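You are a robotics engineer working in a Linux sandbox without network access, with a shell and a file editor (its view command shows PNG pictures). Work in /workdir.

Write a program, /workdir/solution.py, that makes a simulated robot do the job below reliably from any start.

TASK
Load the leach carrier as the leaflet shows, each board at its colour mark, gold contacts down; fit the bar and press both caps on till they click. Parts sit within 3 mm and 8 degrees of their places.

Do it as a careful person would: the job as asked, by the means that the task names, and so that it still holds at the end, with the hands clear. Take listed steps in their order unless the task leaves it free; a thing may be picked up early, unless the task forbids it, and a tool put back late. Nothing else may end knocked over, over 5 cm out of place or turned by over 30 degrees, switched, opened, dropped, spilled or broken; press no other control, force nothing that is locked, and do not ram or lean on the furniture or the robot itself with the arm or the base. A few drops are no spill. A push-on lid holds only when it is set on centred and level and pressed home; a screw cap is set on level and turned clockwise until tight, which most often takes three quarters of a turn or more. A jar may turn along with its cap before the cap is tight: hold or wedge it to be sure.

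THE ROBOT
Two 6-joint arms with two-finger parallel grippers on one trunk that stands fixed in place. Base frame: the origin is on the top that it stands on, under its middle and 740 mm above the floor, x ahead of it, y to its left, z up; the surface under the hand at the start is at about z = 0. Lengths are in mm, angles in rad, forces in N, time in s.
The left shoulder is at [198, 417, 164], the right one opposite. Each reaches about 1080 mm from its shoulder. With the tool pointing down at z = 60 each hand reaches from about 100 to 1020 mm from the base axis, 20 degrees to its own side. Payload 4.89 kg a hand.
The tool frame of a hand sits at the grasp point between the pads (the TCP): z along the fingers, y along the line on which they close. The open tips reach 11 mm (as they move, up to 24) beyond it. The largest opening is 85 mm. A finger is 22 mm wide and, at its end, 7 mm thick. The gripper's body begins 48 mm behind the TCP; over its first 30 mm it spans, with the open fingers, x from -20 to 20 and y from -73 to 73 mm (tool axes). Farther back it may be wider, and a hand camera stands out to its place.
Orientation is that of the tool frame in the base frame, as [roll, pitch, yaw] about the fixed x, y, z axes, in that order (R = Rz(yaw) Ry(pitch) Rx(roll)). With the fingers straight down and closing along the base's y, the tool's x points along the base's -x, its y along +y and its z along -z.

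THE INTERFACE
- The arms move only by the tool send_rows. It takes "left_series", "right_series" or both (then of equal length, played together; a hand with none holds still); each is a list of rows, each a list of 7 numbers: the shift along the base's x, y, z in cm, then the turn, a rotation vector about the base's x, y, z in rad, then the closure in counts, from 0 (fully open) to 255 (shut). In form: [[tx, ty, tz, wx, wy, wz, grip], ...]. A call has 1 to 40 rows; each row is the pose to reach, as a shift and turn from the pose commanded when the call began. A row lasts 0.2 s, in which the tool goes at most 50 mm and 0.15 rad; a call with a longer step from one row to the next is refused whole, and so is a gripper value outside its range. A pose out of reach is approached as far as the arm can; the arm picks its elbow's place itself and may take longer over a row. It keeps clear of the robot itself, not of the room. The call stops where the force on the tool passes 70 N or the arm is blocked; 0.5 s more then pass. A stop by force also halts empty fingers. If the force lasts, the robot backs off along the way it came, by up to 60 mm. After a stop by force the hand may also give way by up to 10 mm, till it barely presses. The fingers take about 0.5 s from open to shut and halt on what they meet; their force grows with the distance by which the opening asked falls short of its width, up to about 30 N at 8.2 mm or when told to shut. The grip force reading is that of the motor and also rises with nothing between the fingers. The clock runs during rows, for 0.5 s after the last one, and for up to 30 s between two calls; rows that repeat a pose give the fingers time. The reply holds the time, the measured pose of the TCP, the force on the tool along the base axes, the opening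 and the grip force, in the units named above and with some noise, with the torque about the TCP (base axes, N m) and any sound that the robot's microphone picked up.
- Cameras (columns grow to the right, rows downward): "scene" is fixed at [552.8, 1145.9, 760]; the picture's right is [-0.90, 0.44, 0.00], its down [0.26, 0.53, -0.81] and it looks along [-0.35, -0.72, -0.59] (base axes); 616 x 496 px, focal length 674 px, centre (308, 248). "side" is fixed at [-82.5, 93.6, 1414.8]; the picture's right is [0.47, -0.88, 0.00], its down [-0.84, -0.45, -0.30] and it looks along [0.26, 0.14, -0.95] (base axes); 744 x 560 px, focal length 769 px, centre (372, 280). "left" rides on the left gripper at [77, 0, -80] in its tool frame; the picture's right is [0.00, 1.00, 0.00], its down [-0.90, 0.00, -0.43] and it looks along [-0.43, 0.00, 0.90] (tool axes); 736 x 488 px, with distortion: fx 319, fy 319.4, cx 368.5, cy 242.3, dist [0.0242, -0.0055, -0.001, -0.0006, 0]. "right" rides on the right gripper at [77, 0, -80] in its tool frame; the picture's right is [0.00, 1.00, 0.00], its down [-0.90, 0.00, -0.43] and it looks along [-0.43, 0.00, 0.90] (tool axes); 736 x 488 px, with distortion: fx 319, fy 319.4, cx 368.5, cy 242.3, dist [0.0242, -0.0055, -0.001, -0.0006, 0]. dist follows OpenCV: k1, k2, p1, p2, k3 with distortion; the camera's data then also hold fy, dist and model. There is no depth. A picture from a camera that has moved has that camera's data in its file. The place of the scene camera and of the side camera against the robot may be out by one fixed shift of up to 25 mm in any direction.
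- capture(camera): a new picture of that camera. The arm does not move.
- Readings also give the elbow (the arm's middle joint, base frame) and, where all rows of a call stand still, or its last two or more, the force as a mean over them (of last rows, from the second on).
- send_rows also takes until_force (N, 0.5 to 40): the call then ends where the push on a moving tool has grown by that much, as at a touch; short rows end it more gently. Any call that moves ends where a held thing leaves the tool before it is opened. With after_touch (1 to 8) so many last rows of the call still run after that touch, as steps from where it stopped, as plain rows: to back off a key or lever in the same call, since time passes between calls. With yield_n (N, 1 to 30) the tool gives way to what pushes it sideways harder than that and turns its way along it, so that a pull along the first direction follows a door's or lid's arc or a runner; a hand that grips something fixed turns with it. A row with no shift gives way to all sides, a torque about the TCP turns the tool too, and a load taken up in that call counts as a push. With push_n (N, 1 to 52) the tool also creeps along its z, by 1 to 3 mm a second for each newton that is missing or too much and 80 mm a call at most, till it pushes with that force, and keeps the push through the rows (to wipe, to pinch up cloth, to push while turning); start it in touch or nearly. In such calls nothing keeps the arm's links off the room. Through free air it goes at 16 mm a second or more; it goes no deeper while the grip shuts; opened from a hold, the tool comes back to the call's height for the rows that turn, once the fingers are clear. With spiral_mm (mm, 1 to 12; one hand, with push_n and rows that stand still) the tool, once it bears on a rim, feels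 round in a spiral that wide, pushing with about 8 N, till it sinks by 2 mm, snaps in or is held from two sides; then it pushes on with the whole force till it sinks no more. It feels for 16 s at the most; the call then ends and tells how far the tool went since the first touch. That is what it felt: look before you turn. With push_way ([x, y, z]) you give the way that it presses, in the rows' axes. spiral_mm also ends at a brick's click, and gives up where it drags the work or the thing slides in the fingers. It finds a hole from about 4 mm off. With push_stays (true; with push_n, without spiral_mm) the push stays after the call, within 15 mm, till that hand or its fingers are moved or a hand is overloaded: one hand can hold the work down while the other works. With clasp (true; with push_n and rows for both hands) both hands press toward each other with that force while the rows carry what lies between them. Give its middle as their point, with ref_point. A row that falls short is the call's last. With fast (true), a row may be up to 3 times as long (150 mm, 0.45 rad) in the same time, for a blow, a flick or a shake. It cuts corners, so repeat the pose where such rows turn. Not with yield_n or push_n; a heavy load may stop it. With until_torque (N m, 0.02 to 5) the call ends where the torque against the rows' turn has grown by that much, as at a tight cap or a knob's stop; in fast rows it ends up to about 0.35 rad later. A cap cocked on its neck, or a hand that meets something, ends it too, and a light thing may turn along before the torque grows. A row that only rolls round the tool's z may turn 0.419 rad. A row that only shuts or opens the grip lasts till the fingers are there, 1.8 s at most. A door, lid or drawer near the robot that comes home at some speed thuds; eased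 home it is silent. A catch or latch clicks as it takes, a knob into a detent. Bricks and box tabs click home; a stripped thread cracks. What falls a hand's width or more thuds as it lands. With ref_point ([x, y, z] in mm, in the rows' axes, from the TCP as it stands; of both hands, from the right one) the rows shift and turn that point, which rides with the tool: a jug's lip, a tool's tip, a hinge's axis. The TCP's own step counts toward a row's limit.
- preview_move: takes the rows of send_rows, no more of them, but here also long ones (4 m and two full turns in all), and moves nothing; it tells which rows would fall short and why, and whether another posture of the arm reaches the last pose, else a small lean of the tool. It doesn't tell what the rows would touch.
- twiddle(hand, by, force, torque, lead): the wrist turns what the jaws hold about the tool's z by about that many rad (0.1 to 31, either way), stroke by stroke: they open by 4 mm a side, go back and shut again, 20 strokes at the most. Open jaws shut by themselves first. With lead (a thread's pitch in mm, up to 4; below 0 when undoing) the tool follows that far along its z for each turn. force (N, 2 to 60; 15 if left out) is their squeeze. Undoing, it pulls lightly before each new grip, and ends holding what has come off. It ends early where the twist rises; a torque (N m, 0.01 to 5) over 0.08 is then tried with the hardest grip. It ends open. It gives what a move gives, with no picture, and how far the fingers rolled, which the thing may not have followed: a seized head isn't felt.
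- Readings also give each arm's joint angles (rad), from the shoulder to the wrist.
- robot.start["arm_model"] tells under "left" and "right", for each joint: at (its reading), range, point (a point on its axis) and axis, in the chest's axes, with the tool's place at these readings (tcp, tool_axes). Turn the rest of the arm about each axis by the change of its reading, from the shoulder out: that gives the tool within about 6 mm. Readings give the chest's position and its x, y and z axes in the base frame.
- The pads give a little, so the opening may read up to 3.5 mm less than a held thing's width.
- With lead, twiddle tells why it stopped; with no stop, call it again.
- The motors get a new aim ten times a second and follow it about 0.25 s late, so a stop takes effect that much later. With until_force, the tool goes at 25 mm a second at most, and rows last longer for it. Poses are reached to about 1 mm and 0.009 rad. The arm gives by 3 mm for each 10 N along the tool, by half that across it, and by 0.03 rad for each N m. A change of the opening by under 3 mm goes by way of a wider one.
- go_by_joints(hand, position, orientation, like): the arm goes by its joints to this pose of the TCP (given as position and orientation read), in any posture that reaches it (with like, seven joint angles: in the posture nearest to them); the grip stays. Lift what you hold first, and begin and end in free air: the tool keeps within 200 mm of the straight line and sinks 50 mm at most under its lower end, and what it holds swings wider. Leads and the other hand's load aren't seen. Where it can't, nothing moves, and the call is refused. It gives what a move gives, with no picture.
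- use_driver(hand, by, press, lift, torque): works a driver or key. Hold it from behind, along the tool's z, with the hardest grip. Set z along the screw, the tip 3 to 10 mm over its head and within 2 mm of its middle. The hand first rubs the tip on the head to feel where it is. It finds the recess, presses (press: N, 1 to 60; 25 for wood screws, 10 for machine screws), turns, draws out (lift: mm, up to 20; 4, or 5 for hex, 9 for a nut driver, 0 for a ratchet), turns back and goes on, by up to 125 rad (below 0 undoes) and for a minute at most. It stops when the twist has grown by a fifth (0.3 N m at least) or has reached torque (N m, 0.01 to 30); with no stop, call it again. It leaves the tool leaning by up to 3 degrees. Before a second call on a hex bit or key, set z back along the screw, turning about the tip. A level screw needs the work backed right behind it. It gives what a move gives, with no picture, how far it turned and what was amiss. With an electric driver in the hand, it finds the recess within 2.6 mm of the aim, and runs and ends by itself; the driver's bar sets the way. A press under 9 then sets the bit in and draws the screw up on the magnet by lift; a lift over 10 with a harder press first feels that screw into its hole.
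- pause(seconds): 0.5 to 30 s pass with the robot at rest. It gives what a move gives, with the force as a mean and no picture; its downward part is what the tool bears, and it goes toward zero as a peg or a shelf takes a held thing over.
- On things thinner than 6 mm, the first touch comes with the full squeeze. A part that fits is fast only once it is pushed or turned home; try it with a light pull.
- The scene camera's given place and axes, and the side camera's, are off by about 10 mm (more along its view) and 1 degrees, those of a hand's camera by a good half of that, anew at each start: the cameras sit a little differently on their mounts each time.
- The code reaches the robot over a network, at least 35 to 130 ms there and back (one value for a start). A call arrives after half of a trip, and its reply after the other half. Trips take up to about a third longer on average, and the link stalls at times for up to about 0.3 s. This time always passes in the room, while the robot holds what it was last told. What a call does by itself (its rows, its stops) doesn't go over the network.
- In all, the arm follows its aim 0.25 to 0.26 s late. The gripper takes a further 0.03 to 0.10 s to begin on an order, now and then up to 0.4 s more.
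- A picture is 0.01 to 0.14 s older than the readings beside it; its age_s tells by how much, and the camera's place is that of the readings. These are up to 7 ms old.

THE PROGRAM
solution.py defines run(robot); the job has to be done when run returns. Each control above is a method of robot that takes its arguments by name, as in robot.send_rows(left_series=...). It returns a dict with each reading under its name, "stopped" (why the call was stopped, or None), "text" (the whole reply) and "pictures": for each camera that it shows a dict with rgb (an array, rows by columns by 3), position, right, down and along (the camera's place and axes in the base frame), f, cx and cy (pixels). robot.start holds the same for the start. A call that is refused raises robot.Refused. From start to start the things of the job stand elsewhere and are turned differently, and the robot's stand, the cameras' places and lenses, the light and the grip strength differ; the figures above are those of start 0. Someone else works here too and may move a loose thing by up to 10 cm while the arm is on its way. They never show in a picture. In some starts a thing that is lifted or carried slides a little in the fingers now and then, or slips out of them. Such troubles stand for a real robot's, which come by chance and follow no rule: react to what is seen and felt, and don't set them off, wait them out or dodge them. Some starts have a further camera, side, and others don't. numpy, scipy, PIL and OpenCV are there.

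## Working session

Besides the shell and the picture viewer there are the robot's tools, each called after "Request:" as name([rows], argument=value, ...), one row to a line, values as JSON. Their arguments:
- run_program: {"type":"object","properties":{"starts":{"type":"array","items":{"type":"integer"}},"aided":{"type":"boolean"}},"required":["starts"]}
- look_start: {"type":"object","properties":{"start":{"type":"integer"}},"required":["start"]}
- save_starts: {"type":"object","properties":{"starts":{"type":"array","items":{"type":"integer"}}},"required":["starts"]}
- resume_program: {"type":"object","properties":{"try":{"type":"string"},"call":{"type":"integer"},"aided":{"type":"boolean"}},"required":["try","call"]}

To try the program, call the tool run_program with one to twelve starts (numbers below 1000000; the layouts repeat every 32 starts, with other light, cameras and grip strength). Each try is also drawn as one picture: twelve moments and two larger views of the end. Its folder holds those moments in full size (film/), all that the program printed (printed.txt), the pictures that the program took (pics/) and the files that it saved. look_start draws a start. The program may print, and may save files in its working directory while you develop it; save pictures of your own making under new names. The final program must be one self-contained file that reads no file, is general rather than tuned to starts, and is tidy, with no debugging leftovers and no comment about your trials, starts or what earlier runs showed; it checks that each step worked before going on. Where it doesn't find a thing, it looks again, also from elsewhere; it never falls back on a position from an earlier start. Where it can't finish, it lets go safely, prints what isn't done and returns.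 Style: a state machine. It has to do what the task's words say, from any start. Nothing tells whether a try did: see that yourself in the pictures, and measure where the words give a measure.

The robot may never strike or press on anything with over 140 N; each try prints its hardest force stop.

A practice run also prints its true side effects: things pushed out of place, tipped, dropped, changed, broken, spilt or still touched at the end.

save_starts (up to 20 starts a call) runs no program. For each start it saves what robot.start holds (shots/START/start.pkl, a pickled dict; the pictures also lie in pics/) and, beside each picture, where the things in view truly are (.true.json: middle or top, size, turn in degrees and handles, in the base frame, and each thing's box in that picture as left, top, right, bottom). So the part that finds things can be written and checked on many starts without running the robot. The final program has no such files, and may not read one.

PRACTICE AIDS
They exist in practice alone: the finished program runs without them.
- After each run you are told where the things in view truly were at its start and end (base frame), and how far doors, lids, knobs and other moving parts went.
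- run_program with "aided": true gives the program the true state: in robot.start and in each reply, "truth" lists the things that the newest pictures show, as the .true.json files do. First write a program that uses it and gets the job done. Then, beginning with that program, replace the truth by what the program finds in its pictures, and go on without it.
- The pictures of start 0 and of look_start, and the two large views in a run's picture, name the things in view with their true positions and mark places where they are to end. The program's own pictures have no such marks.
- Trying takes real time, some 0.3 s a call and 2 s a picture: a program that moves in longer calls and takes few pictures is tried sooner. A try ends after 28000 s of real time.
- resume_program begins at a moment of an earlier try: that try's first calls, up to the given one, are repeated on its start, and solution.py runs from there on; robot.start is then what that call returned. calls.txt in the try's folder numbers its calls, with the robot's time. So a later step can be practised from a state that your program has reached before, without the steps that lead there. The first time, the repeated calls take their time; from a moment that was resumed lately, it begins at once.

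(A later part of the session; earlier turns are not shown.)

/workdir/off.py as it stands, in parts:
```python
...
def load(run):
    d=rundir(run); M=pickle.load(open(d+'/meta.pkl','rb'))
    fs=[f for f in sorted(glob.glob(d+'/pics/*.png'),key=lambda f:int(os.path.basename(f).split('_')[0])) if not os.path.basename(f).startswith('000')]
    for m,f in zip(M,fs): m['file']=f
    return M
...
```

View /workdir/v/close62.png

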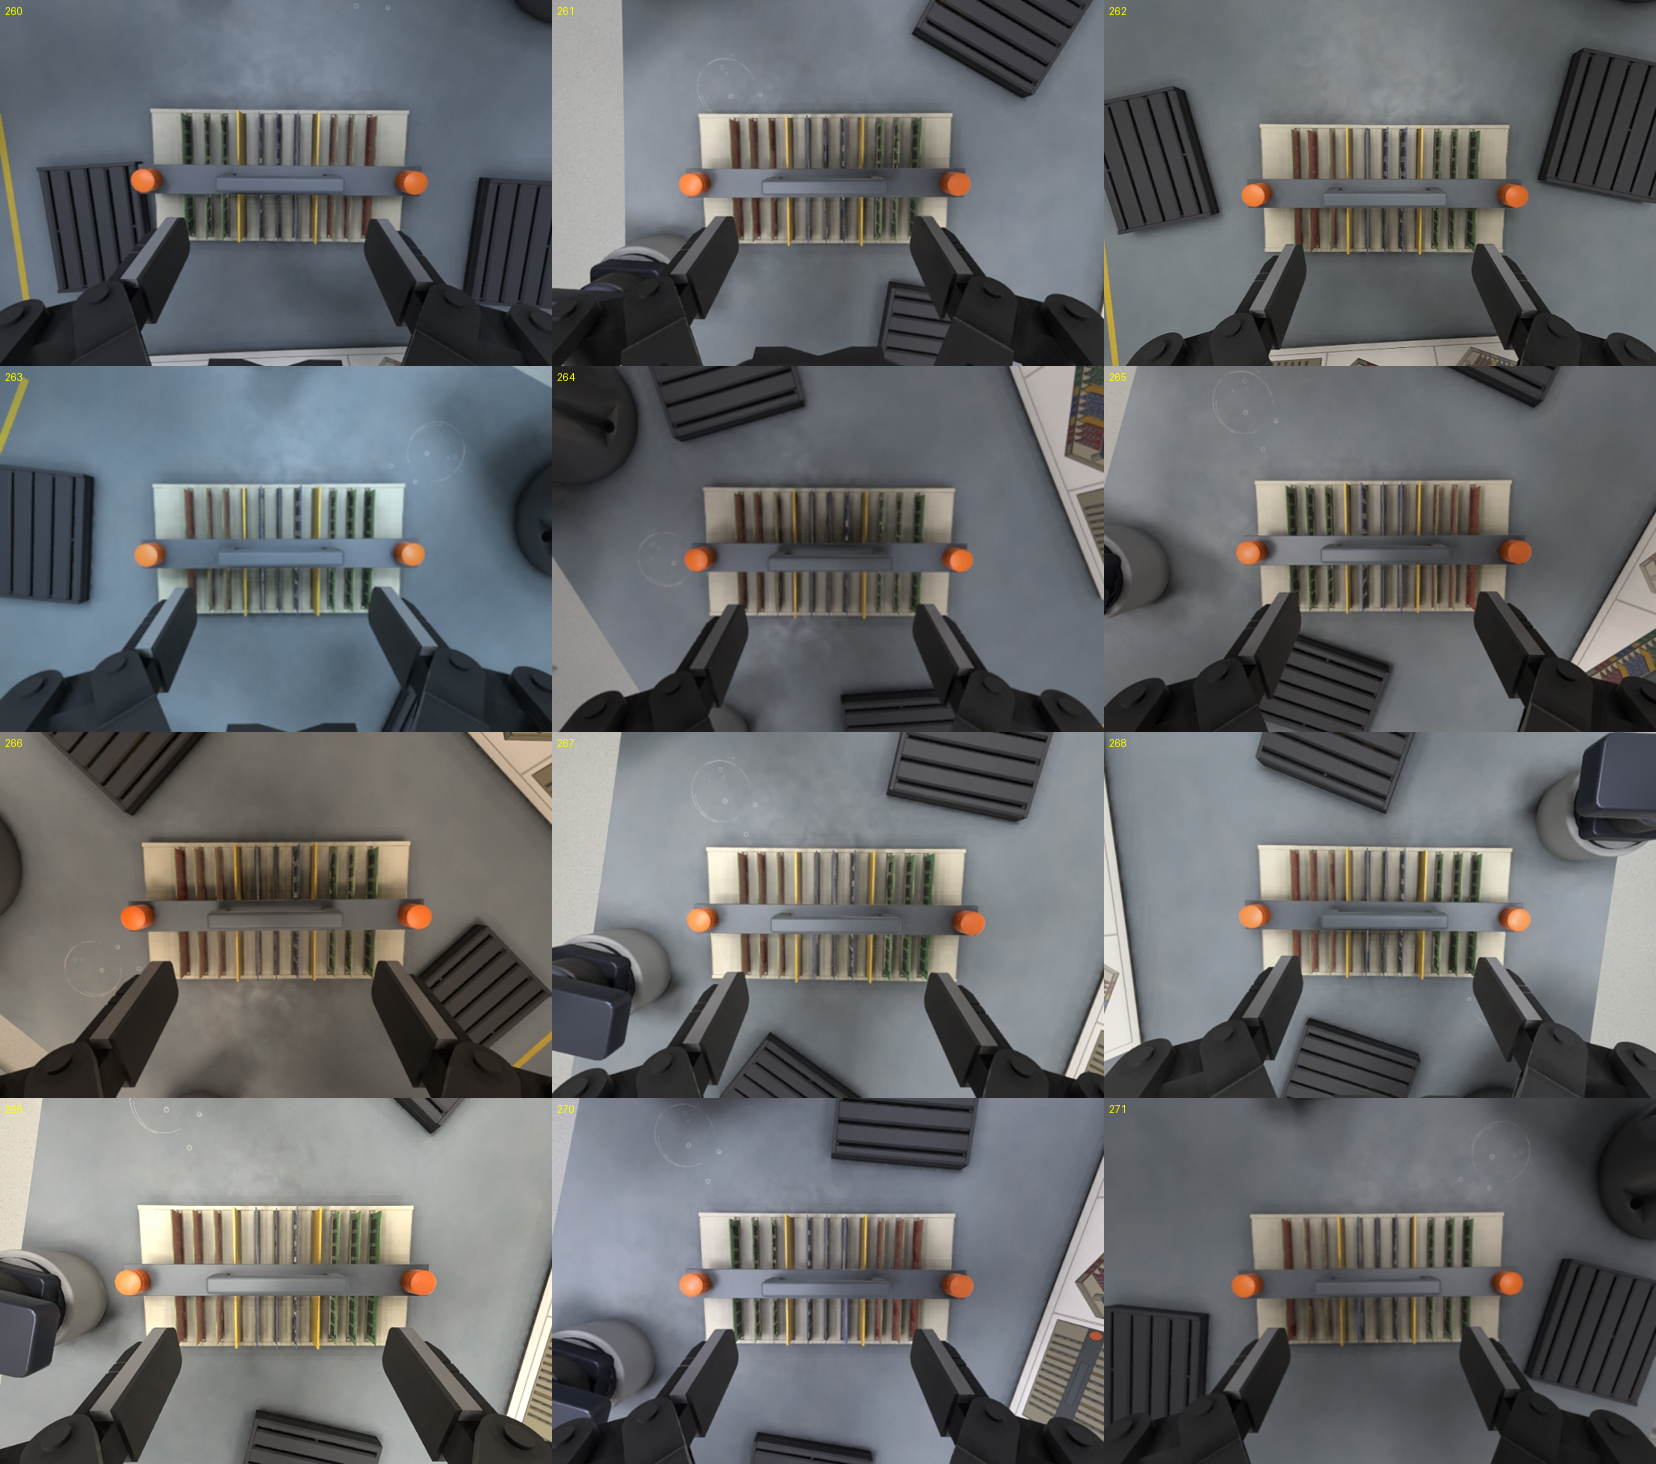

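View /workdir/v/cal260.png

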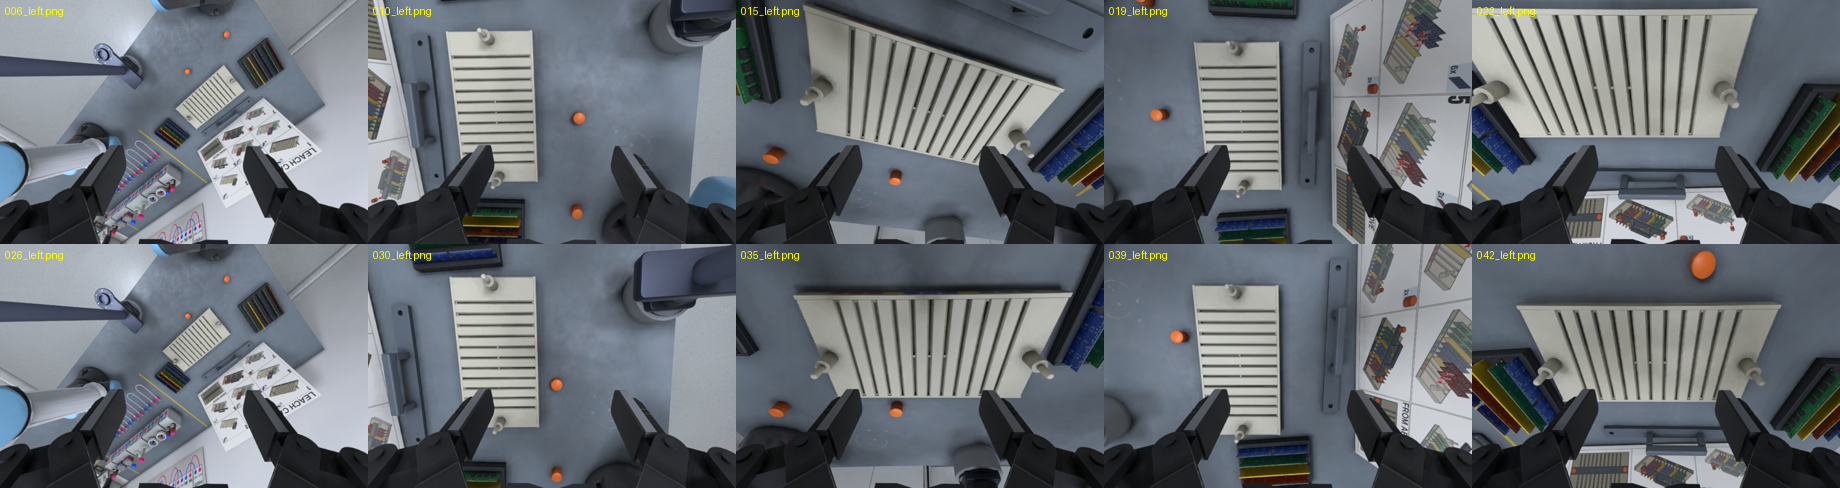

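```bash
cd /workdir && cmp solution.py final_run62.py && echo same; grep -n "^POST\|^PIN\|^SHOULDER" solution.py; grep -n "def calibrate" -A42 solution.py | sed -n 1,120p; echo ----; grep -n -i "trial\|earlier\|debug\|todo\|truth\|start [0-9]\|pickle\|imwrite\|\.save(\|open(" solution.py; grep -n "^import\|^from" solution.py; grep -n "print(" solution.py; sed -n 1,22p solution.py; tail -30 solution.py
```

```text
same
29:POST_X = 128.0
30:POST_SHOULDER = 39.0
31:PIN_TOP = 58.0
57:SHOULDER_HEIGHT = 164.0
1498:PIN_OVALS = ((1.2, 1.2), (2.2, 2.2), (3.3, 1.0), (3.3, 3.3), (4.5, 1.5), (6.0, 1.5), (7.5, 1.5))
635:def calibrate_camera(views, carrier):
636-    """The camera's mounting error and the carrier's frame from several views of it, or None."""
637-    def refine(group, frame, mount, stages):
638-        for span, with_slots, softness in stages:
639-            traces = [Trace(view, frame, carrier_edges(carrier, frame, view, with_slots), span) for view in group]
640-            frame, mount = fit_mount(traces, frame, mount, softness)
641-        return [trace for trace in traces if carrier_is_confirmed(trace, frame, 0.3)], frame, mount
642-
643-    close = [(5, False, 1.0), (2.5, True, 0.5), (1.5, True, 0.3)]
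644-    found = []
645-    for view in views:
646-        rough = spot_carrier(view, carrier, carrier.centre, 45)
647-        if rough is not None:
648-            found += refine([view], rough, np.zeros(6), [(15, False, 2.5)] + close)[0]
649-    if not found:
650-        return None
651-    frame, mount = carrier.frame, np.zeros(6)
652-    for softness in (20.0, 3.0, 0.5):
653-        frame, mount = fit_mount(found, frame, mount, softness)
654-    for view in views:
655-        view.remount(mount)
656-    confirmed, frame, mount = refine(views, frame, mount, [(8, False, 1.0)] + close)
657-    return (mount, frame) if len(confirmed) >= 3 else None
658-
659-
660-def white_balance(views, carrier):
661-    """Gains for the three channels that give the bench round the carrier its usual grey."""
662-    ring = apply(carrier.frame, lattice(np.arange(-200.0, 201, 8), np.arange(-140.0, 141, 8), [0.0]))
663-    ring = ring[~carrier.covers(ring, 15.0)]
664-    values = np.concatenate([view.sample(ring[view.shows(ring)]) for view in views])
665-    return (BENCH_GREY / np.median(values, 0)).astype(np.float32)
666-
667-
668-# ---------------------------------------------------------------------------------------------
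669-# Boards and racks
670-
671-def tints(rgb):
672-    """How strongly each value has each board colour; zero on the carrier, the racks and the bench."""
673-    red, green, blue = np.moveaxis(rgb, -1, 0)
674-    excess = {"yellow": np.minimum(red, 1.6 * green - 0.3 * red) - 2 * blue,
675-              "green": green - 1.2 * np.maximum(red, blue),
676-              "blue": blue - 1.25 * np.maximum(red, green),
677-              "red": red - 1.9 * np.maximum(green, blue)}
--
1947:    def calibrate(self):
1948-        carrier, self.evidence = self.carrier, 0.0
1949-        for hand in sorted(self.hands, key=lambda h: h is not self.hand):
1950-            views = []
1951-            for quarter, (aside, height, lean) in enumerate(2 * [(100, 300, 0.15), (0, 175, 0.6)]):
1952-                yaw = heading(carrier.frame) + quarter * np.pi / 2
1953-                poses = [viewpoint(apply(carrier.frame @ pose(yaw=quarter * np.pi / 2), (0, share * aside, TRAY_TOP)),
1954-                                   yaw + turn, height + more, lean + leaning)
1955-                         for share in (1, 0)
1956-                         for more, leaning in ((0, 0), (20, 0.25), (50, -0.3)) for turn in (0, 0.3, -0.3)]
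1957-                views += itertools.islice(self.views(poses, [hand]), 1)
1958-            result = calibrate_camera(views, carrier)
1959-            if result is None:
1960-                raise Trouble(f"the {hand.name} camera could not be calibrated")
1961-            hand.mount, carrier.frame = result
1962-            hand.gains = hand.gains * white_balance(views, carrier)
1963-            self.evidence += sum(mark_evidence(view, carrier) for view in views)
1964-        return State.READ_MARKS
1965-
1966-    def read_marks(self):
1967-        """Tells the carrier's red end from its green one, by the marks on one of its long sides."""
1968-        carrier = self.carrier
1969-        for side in (1, -1):
1970-            poses = [viewpoint(apply(carrier.frame, (0.0, side * TRAY_HALF_WIDTH, 9.0)),
1971-                               heading(carrier.frame) - side * np.pi / 2 + turn, height, lean)
1972-                     for turn in (0, 0.5, -0.5, 0.9, -0.9, 1.2, -1.2) for height, lean in ((200, 0.6), (260, 0.75))]
1973-            views = self.views(poses, most=3)
1974-            while abs(self.evidence) < 0.5 and (view := next(views, None)):
1975-                if self.sight_carrier(view):
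1976-                    self.evidence += mark_evidence(view, carrier)
1977-        if abs(self.evidence) < 0.5:
1978-            raise Trouble("the carrier's colour marks cannot be read")
1979-        if self.evidence < 0:
1980-            carrier.frame = carrier.frame @ HALF_TURN
1981-        return State.READ_RACKS
1982-
1983-    def read_racks(self):
1984-        self.racks = []
1985-        for overview in self.overviews():
1986-            for middle in spot_racks(overview, self.carrier):
1987-                if not any(rack.covers(middle, 20.0) for rack in self.racks):
1988-                    self.add_rack(middle)
1989-            if all(len(self.boards(colour)) >= len(self.gaps(colour)) for colour in LOADING_ORDER):
----
6:import itertools
7:from collections import Counter
8:from contextlib import suppress
9:from dataclasses import dataclass, field
10:from enum import Enum, auto
11:from functools import partial
12:from operator import itemgetter
14:import cv2
15:import numpy as np
16:from scipy.optimize import least_squares
17:from scipy.spatial.transform import Rotation
2163:            print(f"A {stray.colour} board is nowhere to be seen.")
2625:            print(f"{state.name}: {trouble}")
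2627:    print("Not done: " + ", ".join(job.undone()) if job.undone() else "The carrier is loaded and closed.")
"""Loads the leach carrier: dividers, boards, clamp bar and caps, in the leaflet's order.

Everything is found with the two hand cameras, which are first calibrated on the carrier.
Lengths are in mm and angles in rad; a pose is a 4 x 4 matrix in the base frame.
"""
import itertools
from collections import Counter
from contextlib import suppress
from dataclasses import dataclass, field
from enum import Enum, auto
from functools import partial
from operator import itemgetter

import cv2
import numpy as np
from scipy.optimize import least_squares
from scipy.spatial.transform import Rotation

# The carrier and the racks are trays with like slots. A tray's x runs across its slots and its y
# along them; the carrier's x points to its red end.
TRAY_TOP = 17.0
TRAY_HALF_WIDTH = 74.9
    def recover(self, state, trouble):
        """The state to go on with after trouble in this one."""
        if state in (State.GIVE_UP, State.WITHDRAW):
            return State.END
        if isinstance(trouble, Dropped) and self.loading:
            self.stray.frame, self.stray.attempts = trouble.tool @ self.held, 0
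        elif isinstance(trouble, Dropped) and not self.carrier.bar_fitted:
            self.bar = trouble.tool @ self.held
        if self.holder:
            stuck = state in REGRIP and self.visits[state] % 3 == 0
            return RETRY[state] if state in RETRY and not stuck else State.SET_DOWN
        if state in (State.SURVEY, State.CALIBRATE, State.READ_MARKS):
            return State.SURVEY
        if state is State.READ_RACKS:
            return State.READ_RACKS
        return self.search_state()


def run(robot):
    job, state = Job(robot), State.SURVEY
    while state is not State.END:
        job.visits[state] += 1
        if job.visits[state] > MOST_VISITS:
            state = State.GIVE_UP
        try:
            state = getattr(job, state.name.lower())()
        except (Trouble, robot.Refused) as trouble:
            print(f"{state.name}: {trouble}")
            state = job.recover(state, trouble)
    print("Not done: " + ", ".join(job.undone()) if job.undone() else "The carrier is loaded and closed.")
```

```bash
cd /workdir && python3 - <<'E'
import json, numpy as np
for n in ('019','022'):
    d=json.load(open(f'runs/062_start260/pics/{n}_left.json'))
    C=np.array([d['right'],d['down'],d['along']]).T
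    T=np.array([[0,1,0],[-.9,0,-.43],[-.43,0,.9]]).T
    R=C@np.linalg.inv(T)
    print(n,'TCP',np.round(np.array(d['position'])-R@[77,0,-80]))
E
```

```text
019 TCP [432. 139. 220.]
022 TCP [301. 152. 124.]
```

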